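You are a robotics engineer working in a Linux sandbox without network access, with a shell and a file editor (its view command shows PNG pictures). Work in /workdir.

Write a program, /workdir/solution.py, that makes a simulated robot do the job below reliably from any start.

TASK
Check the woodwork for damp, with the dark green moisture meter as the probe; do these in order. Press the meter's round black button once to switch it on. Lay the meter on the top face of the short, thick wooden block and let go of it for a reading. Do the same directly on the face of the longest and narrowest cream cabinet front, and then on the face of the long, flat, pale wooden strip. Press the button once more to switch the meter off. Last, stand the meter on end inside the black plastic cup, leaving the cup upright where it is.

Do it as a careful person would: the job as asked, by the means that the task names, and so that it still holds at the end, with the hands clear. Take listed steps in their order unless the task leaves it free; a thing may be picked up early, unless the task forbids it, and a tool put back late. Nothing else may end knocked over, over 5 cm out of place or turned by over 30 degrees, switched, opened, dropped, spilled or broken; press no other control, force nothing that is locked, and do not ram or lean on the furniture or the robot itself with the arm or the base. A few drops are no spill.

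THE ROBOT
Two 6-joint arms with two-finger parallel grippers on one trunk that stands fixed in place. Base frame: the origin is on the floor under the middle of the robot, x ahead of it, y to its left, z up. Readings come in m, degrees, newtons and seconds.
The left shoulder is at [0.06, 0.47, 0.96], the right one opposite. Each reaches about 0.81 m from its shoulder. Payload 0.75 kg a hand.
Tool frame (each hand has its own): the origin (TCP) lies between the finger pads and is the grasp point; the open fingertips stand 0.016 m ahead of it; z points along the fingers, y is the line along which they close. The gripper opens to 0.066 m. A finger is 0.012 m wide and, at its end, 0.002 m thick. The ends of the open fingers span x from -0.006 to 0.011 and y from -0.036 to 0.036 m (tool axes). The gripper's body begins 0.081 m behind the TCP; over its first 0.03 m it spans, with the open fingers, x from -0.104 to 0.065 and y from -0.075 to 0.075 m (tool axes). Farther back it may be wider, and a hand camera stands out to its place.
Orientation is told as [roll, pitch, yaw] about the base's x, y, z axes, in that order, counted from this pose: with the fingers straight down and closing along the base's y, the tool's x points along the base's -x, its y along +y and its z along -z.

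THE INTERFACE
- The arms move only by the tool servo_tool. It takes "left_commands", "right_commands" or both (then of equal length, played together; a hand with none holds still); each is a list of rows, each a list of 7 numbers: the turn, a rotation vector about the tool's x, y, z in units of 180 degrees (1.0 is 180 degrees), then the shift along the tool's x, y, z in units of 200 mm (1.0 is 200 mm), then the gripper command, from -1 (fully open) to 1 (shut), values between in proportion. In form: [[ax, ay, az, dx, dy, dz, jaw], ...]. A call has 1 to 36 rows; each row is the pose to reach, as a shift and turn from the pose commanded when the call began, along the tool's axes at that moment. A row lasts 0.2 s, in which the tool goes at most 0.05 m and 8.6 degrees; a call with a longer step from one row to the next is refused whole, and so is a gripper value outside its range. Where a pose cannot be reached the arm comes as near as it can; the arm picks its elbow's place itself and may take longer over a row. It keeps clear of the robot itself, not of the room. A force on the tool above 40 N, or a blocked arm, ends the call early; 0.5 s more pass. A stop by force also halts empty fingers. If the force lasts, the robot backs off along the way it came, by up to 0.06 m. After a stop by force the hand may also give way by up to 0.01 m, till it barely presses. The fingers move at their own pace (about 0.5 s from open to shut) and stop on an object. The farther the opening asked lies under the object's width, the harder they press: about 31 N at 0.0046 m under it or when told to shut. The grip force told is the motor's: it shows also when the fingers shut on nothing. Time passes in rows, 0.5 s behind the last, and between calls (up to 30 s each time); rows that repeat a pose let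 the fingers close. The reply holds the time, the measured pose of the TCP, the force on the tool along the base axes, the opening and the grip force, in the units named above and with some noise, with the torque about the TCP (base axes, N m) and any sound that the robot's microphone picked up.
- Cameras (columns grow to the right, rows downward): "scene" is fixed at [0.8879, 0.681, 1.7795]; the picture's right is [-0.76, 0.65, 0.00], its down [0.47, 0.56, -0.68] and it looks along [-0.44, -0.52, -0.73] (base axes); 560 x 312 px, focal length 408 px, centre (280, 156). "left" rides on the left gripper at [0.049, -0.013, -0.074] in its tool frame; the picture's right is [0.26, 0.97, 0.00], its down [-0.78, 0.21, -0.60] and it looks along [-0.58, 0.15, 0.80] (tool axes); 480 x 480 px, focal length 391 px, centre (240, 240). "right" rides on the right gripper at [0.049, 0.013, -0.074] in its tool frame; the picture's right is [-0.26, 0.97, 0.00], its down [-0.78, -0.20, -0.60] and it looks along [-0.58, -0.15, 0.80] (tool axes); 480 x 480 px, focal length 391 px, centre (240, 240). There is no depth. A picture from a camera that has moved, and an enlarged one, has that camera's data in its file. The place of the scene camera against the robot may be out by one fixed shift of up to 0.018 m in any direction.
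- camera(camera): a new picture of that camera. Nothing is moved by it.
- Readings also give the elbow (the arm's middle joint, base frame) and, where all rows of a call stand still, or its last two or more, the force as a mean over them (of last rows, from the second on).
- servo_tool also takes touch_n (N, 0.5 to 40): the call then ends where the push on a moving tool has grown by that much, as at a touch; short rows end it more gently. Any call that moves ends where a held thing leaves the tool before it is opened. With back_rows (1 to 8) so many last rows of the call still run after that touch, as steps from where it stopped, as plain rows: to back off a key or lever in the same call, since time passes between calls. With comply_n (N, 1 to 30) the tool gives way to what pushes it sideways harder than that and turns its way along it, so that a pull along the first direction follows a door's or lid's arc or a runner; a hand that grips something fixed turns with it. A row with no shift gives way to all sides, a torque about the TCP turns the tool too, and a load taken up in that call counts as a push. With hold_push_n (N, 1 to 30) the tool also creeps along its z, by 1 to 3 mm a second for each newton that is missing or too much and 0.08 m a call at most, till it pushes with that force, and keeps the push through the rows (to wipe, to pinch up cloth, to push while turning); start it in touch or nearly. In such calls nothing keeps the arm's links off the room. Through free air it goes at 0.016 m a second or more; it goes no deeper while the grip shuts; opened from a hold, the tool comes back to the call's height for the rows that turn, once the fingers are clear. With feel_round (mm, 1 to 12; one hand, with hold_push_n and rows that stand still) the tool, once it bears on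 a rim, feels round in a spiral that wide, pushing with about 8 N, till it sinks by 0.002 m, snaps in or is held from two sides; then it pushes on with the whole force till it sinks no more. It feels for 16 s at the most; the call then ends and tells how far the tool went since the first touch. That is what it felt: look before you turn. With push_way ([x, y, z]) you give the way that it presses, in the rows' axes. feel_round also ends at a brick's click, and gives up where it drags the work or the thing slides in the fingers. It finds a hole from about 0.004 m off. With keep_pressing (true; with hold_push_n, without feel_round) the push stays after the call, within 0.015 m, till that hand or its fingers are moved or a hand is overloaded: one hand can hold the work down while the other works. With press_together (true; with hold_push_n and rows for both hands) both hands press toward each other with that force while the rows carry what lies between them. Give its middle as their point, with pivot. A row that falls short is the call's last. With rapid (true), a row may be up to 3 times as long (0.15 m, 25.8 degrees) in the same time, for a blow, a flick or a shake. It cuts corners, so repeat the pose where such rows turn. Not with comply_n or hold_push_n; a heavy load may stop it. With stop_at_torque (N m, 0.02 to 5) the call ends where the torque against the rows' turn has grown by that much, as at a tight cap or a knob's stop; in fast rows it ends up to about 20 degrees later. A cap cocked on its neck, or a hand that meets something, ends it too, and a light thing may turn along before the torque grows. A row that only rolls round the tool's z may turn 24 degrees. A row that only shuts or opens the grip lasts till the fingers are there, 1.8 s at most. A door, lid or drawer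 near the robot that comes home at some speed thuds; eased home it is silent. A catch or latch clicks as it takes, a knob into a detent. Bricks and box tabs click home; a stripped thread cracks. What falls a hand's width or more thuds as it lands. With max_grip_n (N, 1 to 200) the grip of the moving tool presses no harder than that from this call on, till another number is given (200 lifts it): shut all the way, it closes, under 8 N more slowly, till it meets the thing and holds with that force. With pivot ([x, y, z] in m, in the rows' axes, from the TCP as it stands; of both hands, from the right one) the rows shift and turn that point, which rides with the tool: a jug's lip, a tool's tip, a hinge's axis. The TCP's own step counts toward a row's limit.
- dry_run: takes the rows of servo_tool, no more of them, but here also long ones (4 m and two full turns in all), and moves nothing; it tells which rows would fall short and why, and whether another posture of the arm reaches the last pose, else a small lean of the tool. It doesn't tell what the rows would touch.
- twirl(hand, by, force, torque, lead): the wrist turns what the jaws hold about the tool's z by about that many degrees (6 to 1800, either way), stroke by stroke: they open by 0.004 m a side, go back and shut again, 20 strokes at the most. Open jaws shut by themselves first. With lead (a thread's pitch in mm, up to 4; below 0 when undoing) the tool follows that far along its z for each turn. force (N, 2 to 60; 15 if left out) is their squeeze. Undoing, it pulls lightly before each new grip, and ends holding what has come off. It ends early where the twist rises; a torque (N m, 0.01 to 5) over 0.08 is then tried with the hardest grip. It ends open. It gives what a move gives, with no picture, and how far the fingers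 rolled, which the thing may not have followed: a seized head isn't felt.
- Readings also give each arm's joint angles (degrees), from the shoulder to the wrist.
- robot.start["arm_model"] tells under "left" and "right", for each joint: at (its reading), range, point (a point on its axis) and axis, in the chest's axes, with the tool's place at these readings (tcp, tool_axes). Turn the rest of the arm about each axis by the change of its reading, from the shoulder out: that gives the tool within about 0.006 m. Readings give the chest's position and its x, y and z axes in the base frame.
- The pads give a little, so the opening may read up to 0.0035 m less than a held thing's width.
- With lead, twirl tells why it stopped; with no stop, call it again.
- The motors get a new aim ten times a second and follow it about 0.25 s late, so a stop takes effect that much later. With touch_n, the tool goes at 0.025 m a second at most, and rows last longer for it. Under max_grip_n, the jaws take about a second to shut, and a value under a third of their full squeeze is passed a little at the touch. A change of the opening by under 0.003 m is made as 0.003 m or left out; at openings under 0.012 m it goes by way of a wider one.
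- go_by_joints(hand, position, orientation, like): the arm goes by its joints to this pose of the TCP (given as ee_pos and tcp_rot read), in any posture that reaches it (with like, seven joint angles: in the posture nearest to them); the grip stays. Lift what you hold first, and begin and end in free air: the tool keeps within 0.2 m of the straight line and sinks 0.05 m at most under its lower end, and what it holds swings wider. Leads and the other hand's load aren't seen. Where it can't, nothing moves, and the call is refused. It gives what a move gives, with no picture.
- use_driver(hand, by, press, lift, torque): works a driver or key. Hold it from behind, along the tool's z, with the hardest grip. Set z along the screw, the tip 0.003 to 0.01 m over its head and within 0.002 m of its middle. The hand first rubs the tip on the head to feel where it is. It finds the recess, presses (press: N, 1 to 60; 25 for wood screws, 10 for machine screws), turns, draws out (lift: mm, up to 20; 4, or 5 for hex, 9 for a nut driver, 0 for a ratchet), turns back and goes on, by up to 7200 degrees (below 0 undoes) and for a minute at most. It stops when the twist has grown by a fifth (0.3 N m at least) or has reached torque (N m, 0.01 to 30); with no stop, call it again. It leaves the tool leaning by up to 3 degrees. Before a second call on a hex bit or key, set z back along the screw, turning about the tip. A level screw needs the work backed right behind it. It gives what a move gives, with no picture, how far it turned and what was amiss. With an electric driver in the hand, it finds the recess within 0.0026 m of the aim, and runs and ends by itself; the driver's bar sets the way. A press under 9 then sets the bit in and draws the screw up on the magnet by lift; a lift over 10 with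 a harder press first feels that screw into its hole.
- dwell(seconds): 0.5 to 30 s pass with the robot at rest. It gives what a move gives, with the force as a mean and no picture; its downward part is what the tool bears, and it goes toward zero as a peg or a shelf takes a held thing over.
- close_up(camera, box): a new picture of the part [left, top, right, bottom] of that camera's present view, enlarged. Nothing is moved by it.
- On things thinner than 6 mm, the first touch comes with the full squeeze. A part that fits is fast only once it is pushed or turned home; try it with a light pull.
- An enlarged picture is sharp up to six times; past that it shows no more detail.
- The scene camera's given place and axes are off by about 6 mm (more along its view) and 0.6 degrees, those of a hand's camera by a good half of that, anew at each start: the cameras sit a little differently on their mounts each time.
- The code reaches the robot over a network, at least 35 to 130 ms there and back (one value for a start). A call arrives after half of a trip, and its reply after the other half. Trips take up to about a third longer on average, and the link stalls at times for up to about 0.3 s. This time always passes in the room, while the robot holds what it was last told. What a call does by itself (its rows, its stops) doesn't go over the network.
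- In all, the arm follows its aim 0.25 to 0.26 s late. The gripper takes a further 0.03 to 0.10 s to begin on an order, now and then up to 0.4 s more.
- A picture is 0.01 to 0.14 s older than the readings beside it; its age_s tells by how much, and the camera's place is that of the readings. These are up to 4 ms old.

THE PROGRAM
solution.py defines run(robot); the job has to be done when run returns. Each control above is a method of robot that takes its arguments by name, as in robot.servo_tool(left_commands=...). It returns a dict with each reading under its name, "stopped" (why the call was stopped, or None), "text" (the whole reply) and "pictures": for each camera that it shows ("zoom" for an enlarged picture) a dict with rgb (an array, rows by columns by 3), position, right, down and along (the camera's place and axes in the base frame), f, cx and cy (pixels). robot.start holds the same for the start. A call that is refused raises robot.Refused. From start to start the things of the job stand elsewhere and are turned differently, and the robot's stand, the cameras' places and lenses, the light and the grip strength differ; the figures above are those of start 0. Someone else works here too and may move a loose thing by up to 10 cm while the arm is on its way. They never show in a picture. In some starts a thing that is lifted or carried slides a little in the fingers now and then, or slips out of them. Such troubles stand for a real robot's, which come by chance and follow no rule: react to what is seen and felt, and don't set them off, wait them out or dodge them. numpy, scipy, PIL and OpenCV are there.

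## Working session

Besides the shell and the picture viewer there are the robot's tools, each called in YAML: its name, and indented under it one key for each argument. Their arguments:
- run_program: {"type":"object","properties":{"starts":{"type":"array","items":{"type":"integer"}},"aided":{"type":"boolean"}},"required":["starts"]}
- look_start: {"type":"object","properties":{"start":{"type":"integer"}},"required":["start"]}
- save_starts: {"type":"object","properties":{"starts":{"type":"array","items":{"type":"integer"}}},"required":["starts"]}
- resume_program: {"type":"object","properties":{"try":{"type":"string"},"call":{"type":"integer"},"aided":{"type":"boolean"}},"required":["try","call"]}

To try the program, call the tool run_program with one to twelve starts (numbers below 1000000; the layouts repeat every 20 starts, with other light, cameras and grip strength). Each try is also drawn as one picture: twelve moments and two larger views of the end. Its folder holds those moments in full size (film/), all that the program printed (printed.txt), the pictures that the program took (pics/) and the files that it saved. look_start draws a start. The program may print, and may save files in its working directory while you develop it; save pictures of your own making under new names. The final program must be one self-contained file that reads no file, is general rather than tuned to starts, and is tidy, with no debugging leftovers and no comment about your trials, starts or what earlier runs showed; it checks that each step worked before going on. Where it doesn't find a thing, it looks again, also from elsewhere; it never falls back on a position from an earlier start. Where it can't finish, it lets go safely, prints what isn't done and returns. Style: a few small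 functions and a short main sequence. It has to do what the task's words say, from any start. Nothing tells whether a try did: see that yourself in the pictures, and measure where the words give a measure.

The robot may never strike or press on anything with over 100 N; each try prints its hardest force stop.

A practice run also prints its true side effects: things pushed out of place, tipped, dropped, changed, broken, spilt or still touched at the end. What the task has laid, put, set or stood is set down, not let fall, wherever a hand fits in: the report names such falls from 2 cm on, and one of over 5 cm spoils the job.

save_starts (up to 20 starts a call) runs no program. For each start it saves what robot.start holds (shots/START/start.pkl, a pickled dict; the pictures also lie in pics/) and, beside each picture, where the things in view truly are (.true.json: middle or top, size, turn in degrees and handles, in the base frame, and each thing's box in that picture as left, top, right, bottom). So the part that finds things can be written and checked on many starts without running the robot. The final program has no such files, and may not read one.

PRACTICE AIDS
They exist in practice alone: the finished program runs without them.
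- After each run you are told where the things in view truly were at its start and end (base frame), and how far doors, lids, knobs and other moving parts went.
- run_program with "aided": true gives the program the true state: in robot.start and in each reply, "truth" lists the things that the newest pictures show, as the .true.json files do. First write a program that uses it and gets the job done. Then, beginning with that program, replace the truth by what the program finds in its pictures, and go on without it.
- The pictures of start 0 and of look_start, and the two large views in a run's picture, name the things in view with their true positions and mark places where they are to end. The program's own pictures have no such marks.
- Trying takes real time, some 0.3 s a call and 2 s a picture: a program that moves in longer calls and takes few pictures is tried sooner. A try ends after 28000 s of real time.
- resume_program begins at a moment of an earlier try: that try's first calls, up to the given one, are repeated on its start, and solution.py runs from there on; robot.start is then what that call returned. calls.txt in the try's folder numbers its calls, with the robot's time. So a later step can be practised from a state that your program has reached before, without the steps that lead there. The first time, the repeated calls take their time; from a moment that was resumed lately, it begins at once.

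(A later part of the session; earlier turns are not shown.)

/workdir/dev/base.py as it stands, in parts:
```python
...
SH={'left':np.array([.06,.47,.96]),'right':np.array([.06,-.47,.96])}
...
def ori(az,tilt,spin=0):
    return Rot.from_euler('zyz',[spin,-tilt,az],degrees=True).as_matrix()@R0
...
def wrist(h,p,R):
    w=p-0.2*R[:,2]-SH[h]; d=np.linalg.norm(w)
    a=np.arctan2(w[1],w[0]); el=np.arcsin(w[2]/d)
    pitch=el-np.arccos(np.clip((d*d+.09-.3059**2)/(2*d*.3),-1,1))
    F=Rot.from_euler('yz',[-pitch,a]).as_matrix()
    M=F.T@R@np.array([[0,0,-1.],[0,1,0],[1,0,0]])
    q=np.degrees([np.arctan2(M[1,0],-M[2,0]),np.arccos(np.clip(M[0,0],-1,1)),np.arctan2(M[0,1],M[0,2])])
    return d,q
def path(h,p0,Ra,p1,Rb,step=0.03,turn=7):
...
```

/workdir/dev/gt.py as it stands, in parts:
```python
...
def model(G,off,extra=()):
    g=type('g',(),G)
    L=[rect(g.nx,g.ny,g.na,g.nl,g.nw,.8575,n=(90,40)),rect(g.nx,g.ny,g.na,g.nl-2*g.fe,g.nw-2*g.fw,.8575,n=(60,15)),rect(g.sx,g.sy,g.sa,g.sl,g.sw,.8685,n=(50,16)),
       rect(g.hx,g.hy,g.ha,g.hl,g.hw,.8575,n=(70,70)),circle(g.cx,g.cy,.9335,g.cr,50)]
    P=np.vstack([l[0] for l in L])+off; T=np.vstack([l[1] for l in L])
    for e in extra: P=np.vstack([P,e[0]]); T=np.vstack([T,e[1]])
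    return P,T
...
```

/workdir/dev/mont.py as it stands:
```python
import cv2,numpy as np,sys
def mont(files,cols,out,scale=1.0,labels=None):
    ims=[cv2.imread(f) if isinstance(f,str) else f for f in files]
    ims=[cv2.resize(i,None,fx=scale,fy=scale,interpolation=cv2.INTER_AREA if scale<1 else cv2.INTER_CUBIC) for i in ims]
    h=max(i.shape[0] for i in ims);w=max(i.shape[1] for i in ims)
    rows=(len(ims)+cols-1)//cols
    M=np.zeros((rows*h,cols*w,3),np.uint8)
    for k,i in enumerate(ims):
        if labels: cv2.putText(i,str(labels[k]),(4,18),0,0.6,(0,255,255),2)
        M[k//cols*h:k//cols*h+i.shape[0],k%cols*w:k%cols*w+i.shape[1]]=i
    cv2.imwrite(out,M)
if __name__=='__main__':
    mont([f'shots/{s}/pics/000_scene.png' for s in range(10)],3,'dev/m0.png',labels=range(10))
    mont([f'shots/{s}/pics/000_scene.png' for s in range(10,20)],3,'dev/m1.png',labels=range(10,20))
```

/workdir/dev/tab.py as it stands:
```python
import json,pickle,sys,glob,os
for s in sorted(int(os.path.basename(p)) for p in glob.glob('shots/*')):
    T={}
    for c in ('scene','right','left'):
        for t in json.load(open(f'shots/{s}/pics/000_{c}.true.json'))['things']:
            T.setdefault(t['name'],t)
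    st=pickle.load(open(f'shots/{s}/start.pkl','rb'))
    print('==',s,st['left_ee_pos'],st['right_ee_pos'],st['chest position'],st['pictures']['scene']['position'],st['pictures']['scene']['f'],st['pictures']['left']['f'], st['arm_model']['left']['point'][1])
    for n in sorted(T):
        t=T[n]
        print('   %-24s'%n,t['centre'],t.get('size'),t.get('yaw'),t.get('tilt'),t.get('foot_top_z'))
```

```bash
cd /workdir; python3 dev/tab.py | grep -E "^==" | cut -c1-150; python3 dev/tab.py | sed -n 1,14p; ls runs/007_start0/pics | head -50
```

```text
== 0 [0.2796, 0.0782, 1.1204] [0.3107, -0.1703, 1.1207] [-0.0001, -0.0001, 0.9599] [0.8879 0.681  1.7795] 408.5 390.7 [0.06, 0.47, 0.0]
== 1 [0.3966, 0.4697, 1.1163] [0.3396, -0.3207, 1.1214] [0.0001, 0.0, 0.9599] [ 0.6673 -0.5855  1.8032] 300.5 390.7 [0.06, 0.47, 0.0]
== 2 [0.3969, 0.4699, 1.1172] [0.3963, -0.4014, 1.1214] [-0.0002, 0.0001, 0.96] [1.2318 0.3616 1.6351] 428.6 390.7 [0.06, 0.47, 0.0]
== 3 [0.2871, 0.0425, 1.1198] [0.3015, -0.1861, 1.1209] [0.0, 0.0, 0.9597] [0.6765 0.6568 1.8544] 321.1 390.7 [0.06, 0.47, 0.0]
== 4 [0.3, 0.4704, 1.1579] [0.2784, -0.2197, 1.1573] [-0.0002, 0.0001, 0.9601] [1.08   0.4439 1.7089] 428.6 390.7 [0.06, 0.47, 0.0]
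== 5 [0.2792, 0.0791, 1.1201] [0.2852, -0.21, 1.1216] [0.0, 0.0, 0.9602] [0.8943 0.6183 1.8044] 394.6 390.7 [0.06, 0.47, 0.0]
== 6 [0.3003, 0.4696, 1.1584] [0.3111, -0.2804, 1.1618] [0.0001, 0.0002, 0.9598] [ 0.7343 -0.7621  1.5287] 296.2 390.7 [0.06, 0.47, 0.0]
== 7 [0.2774, 0.0843, 1.1194] [0.2973, -0.1924, 1.1217] [0.0001, 0.0, 0.9602] [ 0.9944 -0.4852  1.5358] 364.7 390.7 [0.06, 0.47, 0.0]
== 8 [0.3003, 0.4705, 1.1579] [0.3073, -0.2846, 1.1792] [0.0, -0.0001, 0.9601] [ 1.4265 -0.5727  1.7129] 428.6 390.7 [0.06, 0.47, 0.0]
== 9 [0.2867, 0.0471, 1.1189] [0.3041, -0.1813, 1.1209] [0.0, -0.0, 0.96] [ 1.1458 -0.2667  1.6425] 367.4 390.7 [0.06, 0.47, 0.0]
== 10 [0.2787, 0.0809, 1.1199] [0.2864, -0.2092, 1.1214] [0.0, 0.0, 0.9601] [0.7331 0.7105 1.8638] 331.1 390.7 [0.06, 0.47, 0.0]
== 11 [0.3964, 0.471, 1.1178] [0.357, -0.4602, 1.1221] [-0.0001, 0.0001, 0.9601] [1.2019 0.2328 1.6021] 428.6 390.7 [0.06, 0.47, 0.0]
== 12 [0.2858, 0.0515, 1.1196] [0.2861, -0.2094, 1.1221] [-0.0002, 0.0, 0.9599] [0.5085 0.9616 1.5847] 312.8 390.7 [0.06, 0.47, 0.0]
== 13 [0.3971, 0.4705, 1.1165] [0.3043, -0.2873, 1.1216] [-0.0, 0.0002, 0.9601] [0.5821 0.6315 1.8651] 299.6 390.7 [0.06, 0.47, 0.0]
== 14 [0.3967, 0.47, 1.1167] [0.2973, -0.3579, 1.1223] [0.0001, 0.0001, 0.96] [ 1.2471 -0.1879  1.5667] 414.0 390.7 [0.06, 0.47, 0.0]
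== 15 [0.3967, 0.4702, 1.1166] [0.3234, -0.2659, 1.1215] [-0.0001, 0.0001, 0.9602] [0.7324 0.9388 1.5475] 344.5 390.7 [0.06, 0.47, 0.0]
== 16 [0.3003, 0.4703, 1.1581] [0.2844, -0.3067, 1.191] [0.0001, -0.0, 0.9601] [1.0551 0.1343 1.8594] 428.6 390.7 [0.06, 0.47, 0.0]
== 17 [0.2856, 0.0517, 1.1193] [0.3296, -0.2582, 1.1211] [-0.0, -0.0, 0.96] [1.2422 0.4618 1.5917] 428.6 390.7 [0.06, 0.47, 0.0]
== 18 [0.3968, 0.4693, 1.1168] [0.3268, -0.2611, 1.1209] [0.0, -0.0, 0.96] [ 0.7572 -0.5362  1.7025] 314.1 390.7 [0.06, 0.47, 0.0]
== 19 [0.2849, 0.0585, 1.1187] [0.331, -0.2563, 1.1209] [0.0, 0.0003, 0.9598] [0.981  0.6947 1.7642] 428.6 390.7 [0.06, 0.47, 0.0]
== 0 [0.2796, 0.0782, 1.1204] [0.3107, -0.1703, 1.1207] [-0.0001, -0.0001, 0.9599] [0.8879 0.681  1.7795] 408.5 390.7 [0.06, 0.47, 0.0]
   black plastic cup        [0.555, -0.129, 0.887] [0.084, 0.082, 0.095] 90.0 0 [0.839, 0.934]
   glued corner block       [0.682, -0.27, 0.877] [0.12, 0.05, 0.038] -12.0 0 [0.858, 0.896]
   maple stile              [0.418, 0.08, 0.859] [0.28, 0.066, 0.019] 89.0 0 [0.85, 0.869]
   moisture meter           [0.457, -0.256, 0.871] [0.055, 0.12, 0.026] -123.0 0 [0.858, 0.884]
   moisture meter button    [0.445, -0.248, 0.889] None None None None
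   narrow cabinet front     [0.405, 0.228, 0.848] [0.775, 0.24, 0.019] 88.0 0 [0.839, 0.858]
   right hinge arm          [0.316, -0.289, 0.89] None None None None
   short cabinet front      [0.471, 0.142, 0.829] [0.595, 0.305, 0.019] 89.0 0 [0.82, 0.839]
== 1 [0.3966, 0.4697, 1.1163] [0.3396, -0.3207, 1.1214] [0.0001, 0.0, 0.9599] [ 0.6673 -0.5855  1.8032] 300.5 390.7 [0.06, 0.47, 0.0]
   black plastic cup        [0.555, -0.279, 0.887] [0.084, 0.082, 0.095] 90.0 0 [0.839, 0.934]
   glued corner block       [0.681, -0.377, 0.877] [0.12, 0.05, 0.038] -21.0 0 [0.858, 0.896]
   maple stile              [0.418, -0.07, 0.859] [0.28, 0.066, 0.019] 89.0 0 [0.85, 0.869]
   moisture meter           [0.423, -0.377, 0.871] [0.055, 0.12, 0.026] -97.0 0 [0.858, 0.884]
000_left.json
000_left.png
000_right.json
000_right.png
000_scene.json
000_scene.png
011_right.json
011_right.png
013_right.json
013_right.png
015_right.json
015_right.png
018_right.json
018_right.png
024_right.json
024_right.png
033_right.json
033_right.png
035_right.json
035_right.png
038_right.json
038_right.png
040_right.json
040_right.png
046_right.json
046_right.png
056_right.json
056_right.png
058_right.json
058_right.png
060_right.json
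060_right.png
063_right.json
063_right.png
069_right.json
069_right.png
078_right.json
078_right.png
080_right.json
080_right.png
083_right.json
083_right.png
085_right.json
085_right.png
091_right.json
091_right.png
101_right.json
101_right.png
103_right.json
103_right.png
```

```bash
cd /workdir; cat > dev/plan0.py <<'EOF'
import numpy as np, json
from scipy.spatial import cKDTree
from scipy.spatial.transform import Rotation as Rot
import sys; sys.path.insert(0,'dev')
from base import ori,wrist,SH
def box(lo,hi,s=.008): return np.stack(np.meshgrid(*[np.linspace(a,b,int(np.ceil((b-a)/s))+1) for a,b in zip(lo,hi)]),-1).reshape(-1,3)
sec=[(16,-6,11,36),(-6,-13,16,47),(-28,-21,21,58),(-50,-27,27,61),(-70,-27,27,61)]
S=np.array(sec)[::-1]/1000; F=[]
for z in np.arange(.016,-.07,-.007):
    a,b,y=[np.interp(z,S[:,0],S[:,k]) for k in(1,2,3)]
    F.append(box((a,.033,z),(b,y,z),.012))
F=np.vstack(F)
HAND=np.vstack([F,F*[1,-1,1],box((-.022,-.075,-.097),(.022,.075,-.072),.012),box((.045,-.026,-.092),(.066,.026,-.07),.012),box((-.107,-.024,-.135),(-.045,.024,-.092),.02)])
print(len(HAND))
def Z(a): return Rot.from_euler('z',a,degrees=True).as_matrix()
def truth(s):
    T={}
    for c in ('scene','right','left'):
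        for t in json.load(open(f'shots/{s}/pics/000_{c}.true.json'))['things']: T.setdefault(t['name'],t)
    return T
TIP=np.array([.003,0,.014])
def grasp(c,head,lean,d):
    R=ori(head,lean); return c-Z(head)[:,0]*d-R@TIP,R
def reach(h,p,R):
    d,q=wrist(h,p,R); return min(.605-d,(170-abs(q[2]))/1000,(123-q[1])/1000)
for s in range(20):
    T=truth(s); cup=np.array(T['black plastic cup']['centre']); off=np.r_[np.round((cup[:2]-[.555,-.129])/.05)*.05,0]
    m=T['moisture meter']; b=T['glued corner block']
    a=np.linspace(0,6.28,40); CUP=np.array([[cup[0]+.041*np.cos(t),cup[1]+.041*np.sin(t),z] for t in a for z in np.arange(.934,.86,-.006)])
    DR=box((-.108,-.3,.86),(.108,0,.94),.006)@Z(4.4).T+[.5865,-.3435,0]+off
    HI=box((-.025,-.017,.86),(.025,.017,.915),.005)+[.315,-.289,0]+off
    BL=box((-.06,-.025,-.019),(.06,.025,.019),.005)@Z(b['yaw']).T+b['centre']
    tr=cKDTree(np.vstack([CUP,DR,HI,BL])); tr2=cKDTree(np.vstack([CUP,DR,HI]))
    MET=box((-.06,-.0275,-.013),(.06,.0275,.013),.012)
    def clear(t,p,R): return min(t.query(HAND@R.T+p-k*R[:,2],distance_upper_bound=.03)[0].min() for k in (0,.02,.05))
    res=[]; pk=[]
    for lean in (0,10,20,25,30,35,40,45):
      for d in (-.024,-.012,0,.012,.024):
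        P=[]
        for head in (m['yaw']+90,m['yaw']-90):
            p,R=grasp(np.array(m['centre']),head,lean,d); r=reach('right',p+[0,0,.02],R)
            if r>0: P.append((min(clear(tr,p,R),.03),r,head))
        Q=[]
        for rel in range(0,360,15):
          for sh in (0,-.015,.015):
            head=b['yaw']+rel; c=np.array(b['centre'])+[0,0,.032]+Z(b['yaw'])[:,0]*sh
            p,R=grasp(c,head,lean,d); r=reach('right',p+[0,0,.02],R)
            if r>0.003: Q.append((min(clear(tr2,p,R),tr2.query(MET@Z(head).T+c)[0].min(),.03),r,rel,sh))
        if P: pk.append((round(max(P)[0]*1000),lean,d))
        if P and Q:
            q=max(Q,key=lambda q:min(q[0],.015)-.00003*abs((q[2]+90)%180-90)-.1*abs(q[3]))
            res.append((min(max(P)[0],q[0],.015)-.15*abs(d)-.00003*abs((q[2]+90)%180-90)-.00002*lean,lean,d,np.round(np.array(max(P))*[1000,1000,1]),np.round(np.array(q)*[1000,1000,1,1000])))
    print(s,'m',m['centre'][:2],m['yaw']+90,'b',b['centre'][:2],b['yaw'],'|',max(res,key=lambda t:t[0])[1:] if res else None,'| best pick',max(pk,key=lambda t:(t[0],-abs(t[2]))) if pk else None)
EOF
python3 dev/plan0.py
```

```text
842
0 m [0.457, -0.256] -33.0 b [0.682, -0.27] -12.0 | (25, 0, array([ 30.,  66., -33.]), array([15.,  3.,  0.,  0.])) | best pick (30, 0, 0)
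1 m [0.423, -0.377] -7.0 b [0.681, -0.377] -21.0 | (20, 0, array([30., 84., -7.]), array([30., 12.,  0.,  0.])) | best pick (30, 0, 0)
2 m [0.584, -0.352] 179.0 b [0.731, -0.353] -73.0 | (35, 0.012, array([17., 96., -1.]), array([30.,  5., 45.,  0.])) | best pick (23, 45, 0.024)
3 m [0.62, -0.289] -7.0 b [0.73, -0.3] -94.0 | (40, 0, array([ 6., 89., -7.]), array([27.,  7., 75.,  0.])) | best pick (9, 10, -0.024)
4 m [0.582, -0.356] 160.0 b [0.727, -0.327] 4.0 | (25, 0.012, array([  9.,  75., -20.]), array([ 30.,  13.,   0., -15.])) | best pick (20, 0, 0)
5 m [0.456, -0.229] 25.0 b [0.663, -0.247] 124.0 | (20, 0, array([14., 81., 25.]), array([ 27.,   4., 240.,   0.])) | best pick (30, 0, 0)
6 m [0.404, -0.354] -46.0 b [0.723, -0.318] 152.0 | (30, -0.012, array([  15.,   35., -226.]), array([ 30.,   6., 210.,  15.])) | best pick (25, 0, -0.024)
7 m [0.466, -0.225] -86.0 b [0.646, -0.255] 87.0 | (25, 0, array([  23.,   63., -266.]), array([ 18.,   8., 345.,   0.])) | best pick (30, 0, 0)
8 m [0.39, -0.327] 232.0 b [0.646, -0.375] 161.0 | (10, 0, array([ 30.,  14., 232.]), array([ 16.,  25., 180.,  15.])) | best pick (30, 0, 0)
9 m [0.466, -0.253] 18.0 b [0.695, -0.244] 128.0 | (35, 0, array([ 16., 103.,  18.]), array([ 30.,  18., 225.,   0.])) | best pick (30, 0, -0.012)
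10 m [0.452, -0.232] -18.0 b [0.744, -0.269] 25.0 | (45, 0, array([  19.,    8., -198.]), array([ 14.,  16., 330.,   0.])) | best pick (30, 20, 0)
11 m [0.513, -0.395] 227.0 b [0.683, -0.363] 167.0 | (20, 0, array([18., 74., 47.]), array([ 30.,  12., 180.,   0.])) | best pick (30, 0, 0)
12 m [0.409, -0.273] 193.0 b [0.723, -0.332] 4.0 | (30, 0.012, array([ 12.,   2., 193.]), array([ 13.,   9., 330., -15.])) | best pick (30, 0, 0)
13 m [0.41, -0.342] 120.0 b [0.725, -0.338] -35.0 | (45, 0, array([ 19.,  43., -60.]), array([30.,  8.,  0.,  0.])) | best pick (30, 40, 0.024)
14 m [0.411, -0.332] 124.0 b [0.654, -0.351] -153.0 | (10, 0, array([ 23.,  57., 124.]), array([ 25.,   4., 180.,   0.])) | best pick (30, 45, 0.012)
15 m [0.413, -0.258] 27.0 b [0.703, -0.21] -174.0 | (25, 0.024, array([ 6., 93., 27.]), array([ 30.,   9., 180.,  15.])) | best pick (30, 0, 0)
16 m [0.424, -0.344] 85.0 b [0.734, -0.324] -134.0 | (30, 0, array([ 30.,  36., -95.]), array([ 29.,   5., 165.,  15.])) | best pick (30, 10, 0)
17 m [0.514, -0.277] 168.0 b [0.704, -0.324] -171.0 | (30, 0, array([ 30.,  81., -12.]), array([ 15.,   8., 150.,   0.])) | best pick (30, 10, 0)
18 m [0.416, -0.285] 148.0 b [0.623, -0.299] 165.0 | (0, 0, array([ 28.,  59., -32.]), array([30.,  3.,  0., 15.])) | best pick (30, 10, 0)
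19 m [0.536, -0.256] 0.0 b [0.754, -0.274] -171.0 | (45, 0, array([20., 86.,  0.]), array([ 13.,   4., 180., -15.])) | best pick (25, 45, 0.024)
```

```bash
cd /workdir; python3 - <<'EOF'
import sys; sys.path.insert(0,'dev')
from mont import mont
import glob,os
fs=sorted(glob.glob('runs/007_start0/pics/*_right.png'))[1:13]
mont(fs,4,'dev/o.png',0.8,labels=[os.path.basename(f)[:3] for f in fs])
EOF
```

```text
(no output)
```

View /workdir/dev/o.png

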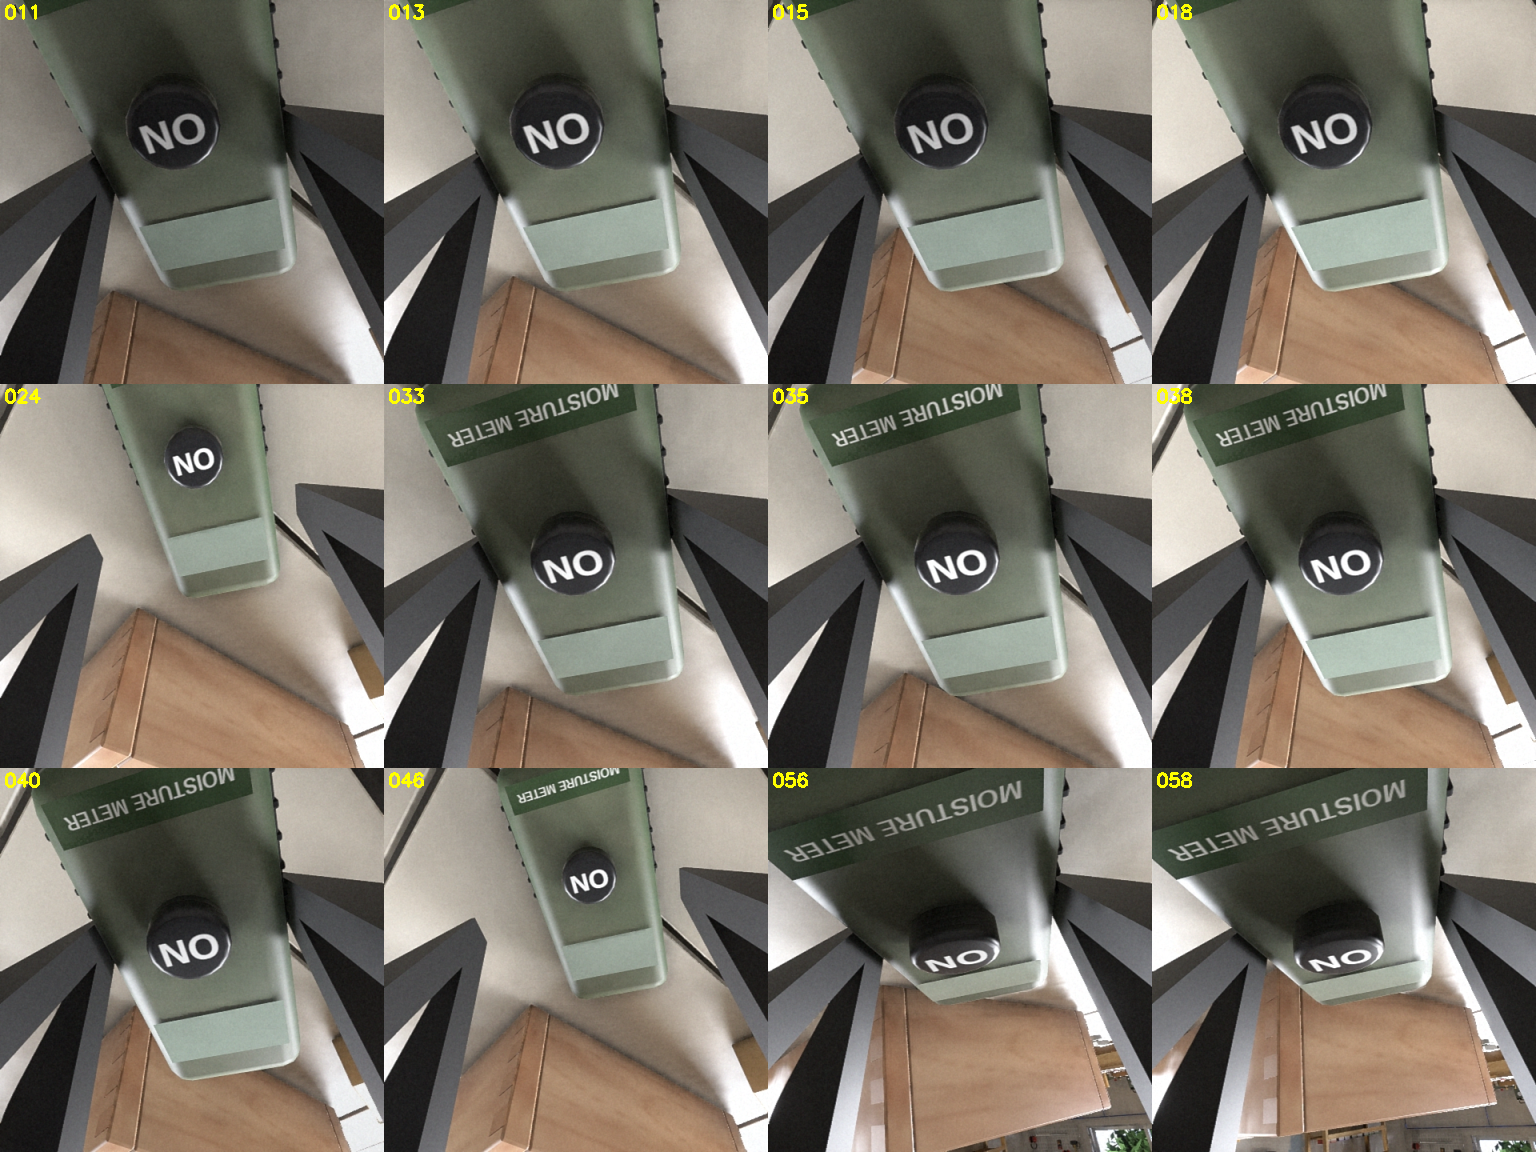

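```bash
cd /workdir; cat > dev/s1.py <<'EOF'
import itertools

import cv2
import numpy as np
from scipy.optimize import least_squares
from scipy.spatial import cKDTree
from scipy.spatial.transform import Rotation

X, Y, Z = np.eye(3)
UPPER_ARM, FOREARM, WRIST = 0.3059, 0.30, 0.20


def turn(axis, degrees):
    return Rotation.from_rotvec(np.radians(degrees) * axis).as_matrix()


def frame(position=0.0, rotation=np.eye(3)):
    pose = np.eye(4)
    pose[:3, :3], pose[:3, 3] = rotation, position
    return pose


def screw(change):
    return frame(change[:3], Rotation.from_rotvec(change[3:]).as_matrix())


def apply(pose, points):
    return points @ pose[:3, :3].T + pose[:3, 3]


def hinge(point, axis, degrees):
    return frame(point, turn(axis, degrees)) @ frame(-point)


def attitude(heading, lean):
    """Fingers down and leaning toward the heading, the camera behind them."""
    return turn(Z, heading) @ turn(Y, 180 - lean)


inv = np.linalg.inv


def camera_pose(picture):
    return frame(picture["position"], np.transpose([picture[k] for k in ("right", "down", "along")]))


class Hand:
    def __init__(self, robot, side):
        self.robot, self.side, self.reply, self.jaw = robot, side, robot.start, -1.0
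        self.model = robot.start["arm_model"][side]
        self.chest = np.array(robot.start["chest position"])
        self.shoulder = self.chest + self.model["point"][1]
        self.errors = np.zeros(12)
        self.mount = inv(self.pose()) @ camera_pose(robot.start["pictures"][side])

    def read_pose(self, reply):
        tilt = Rotation.from_euler("xyz", reply[self.side + "_tcp_rot"], degrees=True).as_matrix()
        return frame(reply[self.side + "_ee_pos"], tilt @ turn(Y, 180))

    def pose(self, reply=None, errors=None):
        reply, errors = reply or self.reply, self.errors if errors is None else errors
        read, true = frame(self.chest), frame(self.chest)
        for joint, error in zip((0, 1, 3, 4, 5, 6), errors):
            point, axis = np.array(self.model["point"][joint]), np.array(self.model["axis"][joint])
            angle = reply[self.side + "_joint angles"][joint] - self.model["at"][joint]
            read, true = read @ hinge(point, axis, angle), true @ hinge(point, axis, angle + np.degrees(error))
        return true @ inv(read) @ self.read_pose(reply)

    def posture(self, pose):
        """The wrist's distance from the shoulder and its three joint angles."""
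        wrist = pose[:3, 3] - WRIST * pose[:3, 2] - self.shoulder
        span = np.linalg.norm(wrist)
        bend = np.arccos(min(1, (span**2 + FOREARM**2 - UPPER_ARM**2) / (2 * span * FOREARM)))
        forearm = Rotation.from_euler("yz", [bend - np.arcsin(wrist[2] / span), np.arctan2(wrist[1], wrist[0])])
        m = forearm.as_matrix().T @ pose[:3, :3]
        return span, *np.degrees([np.arctan2(m[1, 2], -m[2, 2]), np.arccos(m[0, 2]), np.arctan2(m[0, 1], -m[0, 0])])

    def slack(self, pose):
        span, roll, pitch, spin = self.posture(pose)
        return min(UPPER_ARM + FOREARM - span, (120 - abs(roll)) / 1000, (122 - pitch) / 1000, (pitch - 10) / 1000, (168 - abs(spin)) / 1000)

    def way(self, start, goal, pace):
        axis = np.cross(start[:3, 2], goal[:3, 2])
        sine = np.linalg.norm(axis)
        axis, swing = axis / max(sine, 1e-9), np.degrees(np.arctan2(sine, start[:3, 2] @ goal[:3, 2]))
        twist = Rotation.from_matrix((turn(axis, swing) @ start[:3, :3]).T @ goal[:3, :3]).as_rotvec(degrees=True)[2]
        shift, ways = goal[:3, 3] - start[:3, 3], []
        for roll in (twist, twist - np.copysign(360, twist)):
            count = int(max(np.linalg.norm(shift) / pace, np.hypot(swing, roll) / min(7, 250 * pace))) + 1
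            ways.append([frame(start[:3, 3] + u * shift, turn(axis, u * swing) @ start[:3, :3] @ turn(Z, u * roll))
                         for u in np.linspace(0, 1, count + 1)])
        way = min(ways, key=lambda w: (np.abs(np.diff([self.posture(p)[3] for p in w])).max() > 180, len(w)))[1:]
        for pose in way[:-1]:
            wrist = pose[:3, 3] - WRIST * pose[:3, 2] - self.shoulder
            room = np.sqrt(max(0.6**2 - wrist[2]**2, 0.01))
            pose[:2, 3] -= wrist[:2] * max(0, 1 - room / np.hypot(*wrist[:2]))
        return way

    def move(self, goal, pace=0.03, **options):
        start = self.pose()
        way = self.way(start, goal, pace)
        for part in np.array_split(way, (len(way) + 35) // 36):
            steps = inv(start) @ part
            rows = np.c_[Rotation.from_matrix(steps[:, :3, :3]).as_rotvec() / np.pi, steps[:, :3, 3] / 0.2, [self.jaw] * len(part)]
            self.reply = self.robot.servo_tool(**{self.side + "_commands": rows.tolist()}, **options)
            start = part[-1]
            if self.reply["stopped"]:
                return False
        return True

    def park(self):
        self.move(frame(self.shoulder + [0.19, 0, 0.19], attitude(0, 0)))

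    def vantages(self, target, distance):
        poses = [frame(target, turn(Z, azimuth) @ turn(Y, 180 - tilt) @ turn(Z, roll)) @ frame(-distance * Z) @ inv(self.mount)
                 for tilt in (8, 20, 32, 44) for azimuth in range(0, 360, 30) for roll in range(0, 360, 30)]
        return [pose for pose in poses if self.slack(pose) > 0.01]


def spread(hand, poses, count):
    traits = np.array([[*(p @ hand.mount)[:3, 2] * 200, *hand.posture(p)[1:] * np.array([1, 1, 0.7])] for p in poses])
    centres = traits[[np.argmin(traits[:, 2])]]
    for _ in range(count - 1):
        centres = np.vstack([centres, traits[cKDTree(centres).query(traits)[0].argmax()]])
    chosen = cKDTree(traits).query(centres)[1]
    return sorted((poses[i] for i in chosen), key=lambda p: hand.posture(p)[3])
EOF
cat > dev/t1.py <<'EOF'
import sys; sys.path.insert(0,'dev')
from s1 import *
import pickle,time
class R: start=pickle.load(open('shots/0/start.pkl','rb'))
for side,t in (('right',[.56,-.26,.87]),('right',[.66,-.32,.87]),('left',[.42,.1,.86]),('left',[.47,-.0,.86])):
    h=Hand(R,side); print(h.shoulder,np.round(h.posture(h.pose()),2),R.start[side+'_joint angles'])
    for dist in (.33,.4):
        t0=time.time(); V=h.vantages(np.array(t),dist); print(side,t,dist,len(V),round(time.time()-t0,2))
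        for p in spread(h,V,7): print('   ',p[:3,3].round(2),(p@h.mount)[:3,2].round(2),np.round(h.posture(p),2))
EOF
python3 dev/t1.py
```

```text
[ 0.0599 -0.4701  0.9599] [5.3000e-01 5.0000e-02 1.0451e+02 4.9970e+01] [50.0, 8.2, 0.0, 67.9, 0.0, 104.5, 49.9]
right [0.56, -0.26, 0.87] 0.33 178 0.03
    [ 0.56 -0.43  1.04] [ 0.    0.69 -0.72] [   0.52   11.02   71.83 -129.37]
    [ 0.42 -0.17  1.05] [ 0.6  -0.35 -0.72] [   0.37  -84.32   49.6  -126.46]
    [ 0.42 -0.35  1.04] [ 0.6   0.35 -0.72] [  0.38 -38.27  63.   -42.65]
    [ 0.48 -0.41  1.04] [ 0.35  0.6  -0.72] [ 0.3  99.28 28.21 92.93]
    [ 0.42 -0.17  1.04] [ 0.6  -0.35 -0.72] [  0.42 -16.54  42.21 116.03]
    [ 0.65 -0.4   1.04] [-0.35  0.6  -0.72] [  0.58  54.32  85.76 140.68]
    [ 0.59 -0.24  1.11] [-0.12 -0.07 -0.99] [  0.58   4.01  79.06 157.22]
right [0.56, -0.26, 0.87] 0.4 136 0.03
    [ 0.46 -0.07  1.1 ] [ 0.35 -0.6  -0.72] [   0.57  -68.39   91.08 -146.49]
    [ 0.56 -0.48  1.09] [ 0.    0.69 -0.72] [   0.55   12.41   83.22 -133.51]
    [ 0.38 -0.37  1.09] [ 0.6   0.35 -0.72] [  0.27 -73.4   42.73 -66.79]
    [ 0.38 -0.37  1.1 ] [ 0.6   0.35 -0.72] [  0.22 108.43  29.54  49.28]
    [ 0.56 -0.47  1.1 ] [ 0.    0.69 -0.72] [  0.57  78.55 110.74  67.29]
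    [ 0.52 -0.26  1.18] [ 0.14  0.   -0.99] [  0.54  23.86  71.77 118.45]
    [ 0.46 -0.07  1.09] [ 0.35 -0.6  -0.72] [  0.57 -32.91  80.21 148.93]
[ 0.0599 -0.4701  0.9599] [5.3000e-01 5.0000e-02 1.0451e+02 4.9970e+01] [50.0, 8.2, 0.0, 67.9, 0.0, 104.5, 49.9]
right [0.66, -0.32, 0.87] 0.33 116 0.03
    [ 0.63 -0.32  1.11] [ 0.14 -0.   -0.99] [   0.57  -33.97   73.1  -136.77]
    [ 0.52 -0.23  1.05] [ 0.6  -0.35 -0.72] [   0.39  -91.31   32.51 -128.98]
    [ 0.58 -0.47  1.04] [ 0.35  0.6  -0.72] [   0.46    3.86   41.89 -125.18]
    [ 0.49 -0.32  1.05] [ 0.69  0.   -0.72] [  0.33 103.82  22.76  10.68]
    [ 0.66 -0.48  1.05] [ 0.    0.69 -0.72] [ 0.59 77.53 92.51 96.1 ]
    [ 0.63 -0.32  1.11] [ 0.14  0.   -0.99] [  0.57  29.64  73.6  107.63]
    [ 0.52 -0.23  1.04] [ 0.6  -0.35 -0.72] [  0.41 -36.4   20.86 150.28]
right [0.66, -0.32, 0.87] 0.4 92 0.03
    [ 0.56 -0.13  1.1 ] [ 0.35 -0.6  -0.72] [   0.57  -67.56   79.57 -151.62]
    [ 0.55 -0.51  1.09] [ 0.35  0.6  -0.72] [   0.47    8.54   50.78 -132.88]
    [ 0.45 -0.32  1.1 ] [ 0.69 -0.   -0.72] [   0.29 -108.95   40.12  -73.47]
    [ 0.45 -0.32  1.1 ] [ 0.69  0.   -0.72] [ 0.32 76.44 20.78 40.94]
    [ 0.47 -0.21  1.09] [ 0.6  -0.35 -0.72] [  0.58  -6.77 103.88  48.4 ]
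    [ 0.66 -0.53  1.09] [ 0.    0.69 -0.72] [  0.58  67.31  82.58 124.47]
    [ 0.63 -0.3   1.18] [ 0.12 -0.07 -0.99] [  0.59   4.25  74.47 148.83]
[0.0599 0.4699 0.9599] [ 5.8000e-01  4.0000e-02  1.1156e+02 -6.0610e+01] [60.7, 22.8, 0.0, 46.4, 0.0, 111.5, 60.6]
left [0.42, 0.1, 0.86] 0.33 202 0.03
    [0.27 0.01 1.03] [ 0.6   0.35 -0.72] [   0.47   33.61   57.49 -150.99]
    [0.45 0.11 1.1 ] [-0.12 -0.07 -0.99] [   0.55  -38.5    81.7  -106.09]
    [0.42 0.27 1.04] [-0.   -0.69 -0.72] [  0.3  -92.2   41.53 -92.09]
    [0.27 0.18 1.04] [ 0.6  -0.35 -0.72] [   0.23 -106.55   20.16   -9.32]
    [0.25 0.1  1.04] [ 0.69 -0.   -0.72] [  0.31  90.77  43.49 121.89]
    [0.42 0.27 1.03] [-0.   -0.69 -0.72] [  0.37  -6.79  37.15 129.53]
    [0.44 0.07 1.1 ] [-0.07  0.12 -0.99] [  0.59  30.43  92.12 145.4 ]
left [0.42, 0.1, 0.86] 0.4 159 0.02
    [ 0.23 -0.01  1.08] [ 0.6   0.35 -0.72] [   0.51   32.8    69.77 -150.32]
    [0.46 0.12 1.17] [-0.12 -0.07 -0.99] [   0.59  -38.66   97.02 -116.98]
    [0.23 0.2  1.08] [ 0.6  -0.35 -0.72] [  0.29 -46.07  44.89 -45.98]
    [0.42 0.31 1.09] [-0.   -0.69 -0.72] [  0.45 -69.99 105.53 -29.05]
    [0.23 0.2  1.09] [ 0.6  -0.35 -0.72] [  0.21 100.36  22.35 109.3 ]
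    [0.39 0.08 1.17] [ 0.12  0.07 -0.99] [  0.57  40.29  89.3  137.75]
    [0.53 0.29 1.08] [-0.35 -0.6  -0.72] [  0.55 -14.86  84.64 142.23]
[0.0599 0.4699 0.9599] [ 5.8000e-01  4.0000e-02  1.1156e+02 -6.0610e+01] [60.7, 22.8, 0.0, 46.4, 0.0, 111.5, 60.6]
left [0.47, -0.0, 0.86] 0.33 115 0.03
    [0.56 0.14 1.03] [-0.35 -0.6  -0.72] [   0.52  -53.53   53.49 -147.99]
    [ 0.32 -0.09  1.03] [ 0.6   0.35 -0.72] [   0.57   28.77   68.65 -140.12]
    [0.32 0.08 1.03] [ 0.6  -0.35 -0.72] [  0.37 -57.5   30.31 -33.98]
    [0.39 0.15 1.04] [ 0.35 -0.6  -0.72] [  0.33 102.22  28.15  38.76]
    [0.56 0.15 1.03] [-0.35 -0.6  -0.72] [  0.59 -10.87  85.94 127.63]
    [0.46 0.03 1.1 ] [ 0.07 -0.12 -0.99] [  0.58  31.14  75.1  134.17]
    [ 0.33 -0.09  1.04] [ 0.6   0.35 -0.72] [  0.57  68.81  76.58 145.28]
left [0.47, -0.0, 0.86] 0.4 92 0.03
    [ 0.43 -0.    1.17] [ 0.14  0.   -0.99] [   0.59    0.21   73.34 -155.02]
    [0.58 0.18 1.08] [-0.35 -0.6  -0.72] [   0.55  -50.15   64.36 -153.56]
    [0.25 0.   1.08] [ 0.69  0.   -0.72] [  0.59   7.24 107.54 -53.53]
    [0.36 0.18 1.09] [ 0.35 -0.6  -0.72] [  0.33 -92.83  55.75 -30.33]
    [0.37 0.19 1.08] [ 0.35 -0.6  -0.72] [ 0.37 53.38 47.01 63.28]
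    [ 0.26 -0.    1.09] [ 0.69 -0.   -0.72] [  0.42  76.94  46.76 140.19]
    [0.56 0.14 1.12] [-0.26 -0.46 -0.85] [  0.59 -10.04  79.88 154.71]
```

```bash
cd /workdir; python3 - <<'EOF'
s=open('dev/s1.py').read()
s=s.replace("for tilt in (8, 20, 32, 44)","for tilt in (8, 18, 28, 36)")
s=s.replace("return min(UPPER_ARM + FOREARM - span, (120 - abs(roll)) / 1000, (122 - pitch) / 1000, (pitch - 10) / 1000, (168 - abs(spin)) / 1000)",
"return min(UPPER_ARM + FOREARM - span, span - 0.3, min(80 - abs(roll), 124 - pitch, pitch - 30, 172 - abs(spin)) / 1000)")
s=s.replace("return [pose for pose in poses if self.slack(pose) > 0.01]","return [pose for pose in poses if self.slack(pose) > 0.008 and pose[2, 2] < -0.5]")
s=s.replace("np.array([1, 1, 0.7])","np.array([0.7, 0.5, 0.7])")
open('dev/s1.py','w').write(s)
EOF
python3 dev/t1.py | head -34
cat > dev/e7.py <<'EOF'

import pickle
def run(robot):
    LOG=[]
    T={t['name']:t for t in robot.start['truth']}
    H={s:Hand(robot,s) for s in ('left','right')}
    for h in H.values(): h.park()
    r=robot.camera(camera='scene'); LOG.append(r)
    m=np.array(T['moisture meter']['centre']); b=np.array(T['glued corner block']['centre']); st=np.array(T['maple stile']['centre'])
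    for side,t in (('right',.6*m+.4*b),('left',st+[0,.03,0])):
        h=H[side]
        for p in spread(h,h.vantages(t,.38),7):
            h.move(p); h.reply=robot.dwell(seconds=.5)
            r=robot.camera(camera=side); LOG.append({**h.reply,**r})
            e=inv(p)@h.pose()
            if np.linalg.norm(e[:3,3])>.025: print(side,e[:3,3].round(3),np.round(h.posture(p),2),h.reply[side+'_joint angles'])
        if side=='right':
            for t in (m,b,np.array(T['black plastic cup']['centre'])):
                p=min(h.vantages(t,.24),key=lambda p:(p@h.mount)[2,2]+.002*abs(h.posture(p)[3]-h.posture(h.pose())[3]))
                h.move(p); h.reply=robot.dwell(seconds=.5)
                r=robot.camera(camera=side); LOG.append({**h.reply,**r})
        h.park()
    pickle.dump((robot.start,LOG),open('log.pkl','wb'))
EOF
cat dev/s1.py dev/e7.py > solution.py
```

```text
[ 0.0599 -0.4701  0.9599] [5.3000e-01 5.0000e-02 1.0451e+02 4.9970e+01] [50.0, 8.2, 0.0, 67.9, 0.0, 104.5, 49.9]
right [0.56, -0.26, 0.87] 0.33 152 0.03
    [ 0.56 -0.4   1.06] [ 0.    0.59 -0.81] [   0.48   14.43   54.16 -156.9 ]
    [ 0.51 -0.16  1.08] [ 0.23 -0.41 -0.88] [   0.53  -54.87   73.59 -141.97]
    [ 0.5 -0.3  1.1] [ 0.27  0.15 -0.95] [  0.51 -39.1   80.93 -89.63]
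    [ 0.44 -0.33  1.07] [ 0.51  0.29 -0.81] [ 0.43 50.95 76.66 19.51]
    [ 0.44 -0.19  1.06] [ 0.51 -0.29 -0.81] [  0.45  -0.76  49.62 102.55]
    [ 0.56 -0.4   1.06] [ 0.    0.59 -0.81] [  0.45  44.13  47.17 151.93]
    [ 0.59 -0.24  1.11] [-0.12 -0.07 -0.99] [  0.58   4.01  79.06 157.22]
right [0.56, -0.26, 0.87] 0.4 106 0.03
    [ 0.56 -0.44  1.12] [ 0.    0.59 -0.81] [   0.52   16.2    66.26 -160.12]
    [ 0.49 -0.13  1.15] [ 0.23 -0.41 -0.88] [   0.57  -53.31   85.   -151.64]
    [ 0.54 -0.3   1.18] [ 0.07  0.12 -0.99] [   0.57  -27.59   84.63 -136.19]
    [ 0.4  -0.35  1.12] [ 0.51  0.29 -0.81] [  0.49 -17.41  95.15 -42.99]
    [ 0.52 -0.26  1.18] [ 0.14  0.   -0.99] [  0.54  23.86  71.77 118.45]
    [ 0.47 -0.1   1.12] [ 0.29 -0.51 -0.81] [  0.57 -23.6   79.32 144.36]
    [ 0.56 -0.44  1.12] [ 0.    0.59 -0.81] [  0.49  41.32  59.21 155.59]
[ 0.0599 -0.4701  0.9599] [5.3000e-01 5.0000e-02 1.0451e+02 4.9970e+01] [50.0, 8.2, 0.0, 67.9, 0.0, 104.5, 49.9]
right [0.66, -0.32, 0.87] 0.33 79 0.03
    [ 0.66 -0.46  1.06] [ 0.    0.59 -0.81] [   0.57   16.95   67.38 -161.52]
    [ 0.61 -0.22  1.08] [ 0.23 -0.41 -0.88] [   0.55  -50.84   65.42 -154.15]
    [ 0.65 -0.35  1.11] [ 0.07  0.12 -0.99] [   0.58  -22.7    76.32 -144.15]
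    [ 0.53 -0.39  1.06] [ 0.51  0.29 -0.81] [  0.57  -0.29 102.64 -35.42]
    [ 0.63 -0.32  1.11] [ 0.14  0.   -0.99] [  0.57  29.64  73.6  107.63]
    [ 0.59 -0.19  1.06] [ 0.29 -0.51 -0.81] [  0.56 -15.74  65.86 129.62]
    [ 0.66 -0.46  1.06] [ 0.    0.59 -0.81] [  0.55  41.56  58.99 155.12]
right [0.66, -0.32, 0.87] 0.4 61 0.03
    [ 0.59 -0.19  1.15] [ 0.23 -0.41 -0.88] [   0.59  -48.37   78.   -163.71]
    [ 0.59 -0.45  1.14] [ 0.23  0.41 -0.88] [ 5.1000e-01 -1.3000e-01  5.1440e+01 -1.5303e+02]
    [ 0.47 -0.32  1.12] [ 0.59 -0.   -0.81] [  0.57 -18.34 112.87 -18.42]
    [ 0.53 -0.39  1.15] [ 0.41  0.23 -0.88] [ 0.52 54.54 82.92 54.88]
    [ 0.57 -0.16  1.12] [ 0.29 -0.51 -0.81] [  0.6  -16.94  82.16 129.62]
    [ 0.63 -0.3   1.18] [ 0.12 -0.07 -0.99] [  0.59   4.25  74.47 148.83]
    [ 0.66 -0.5   1.12] [ 0.    0.59 -0.81] [  0.58  39.62  72.37 161.  ]
```

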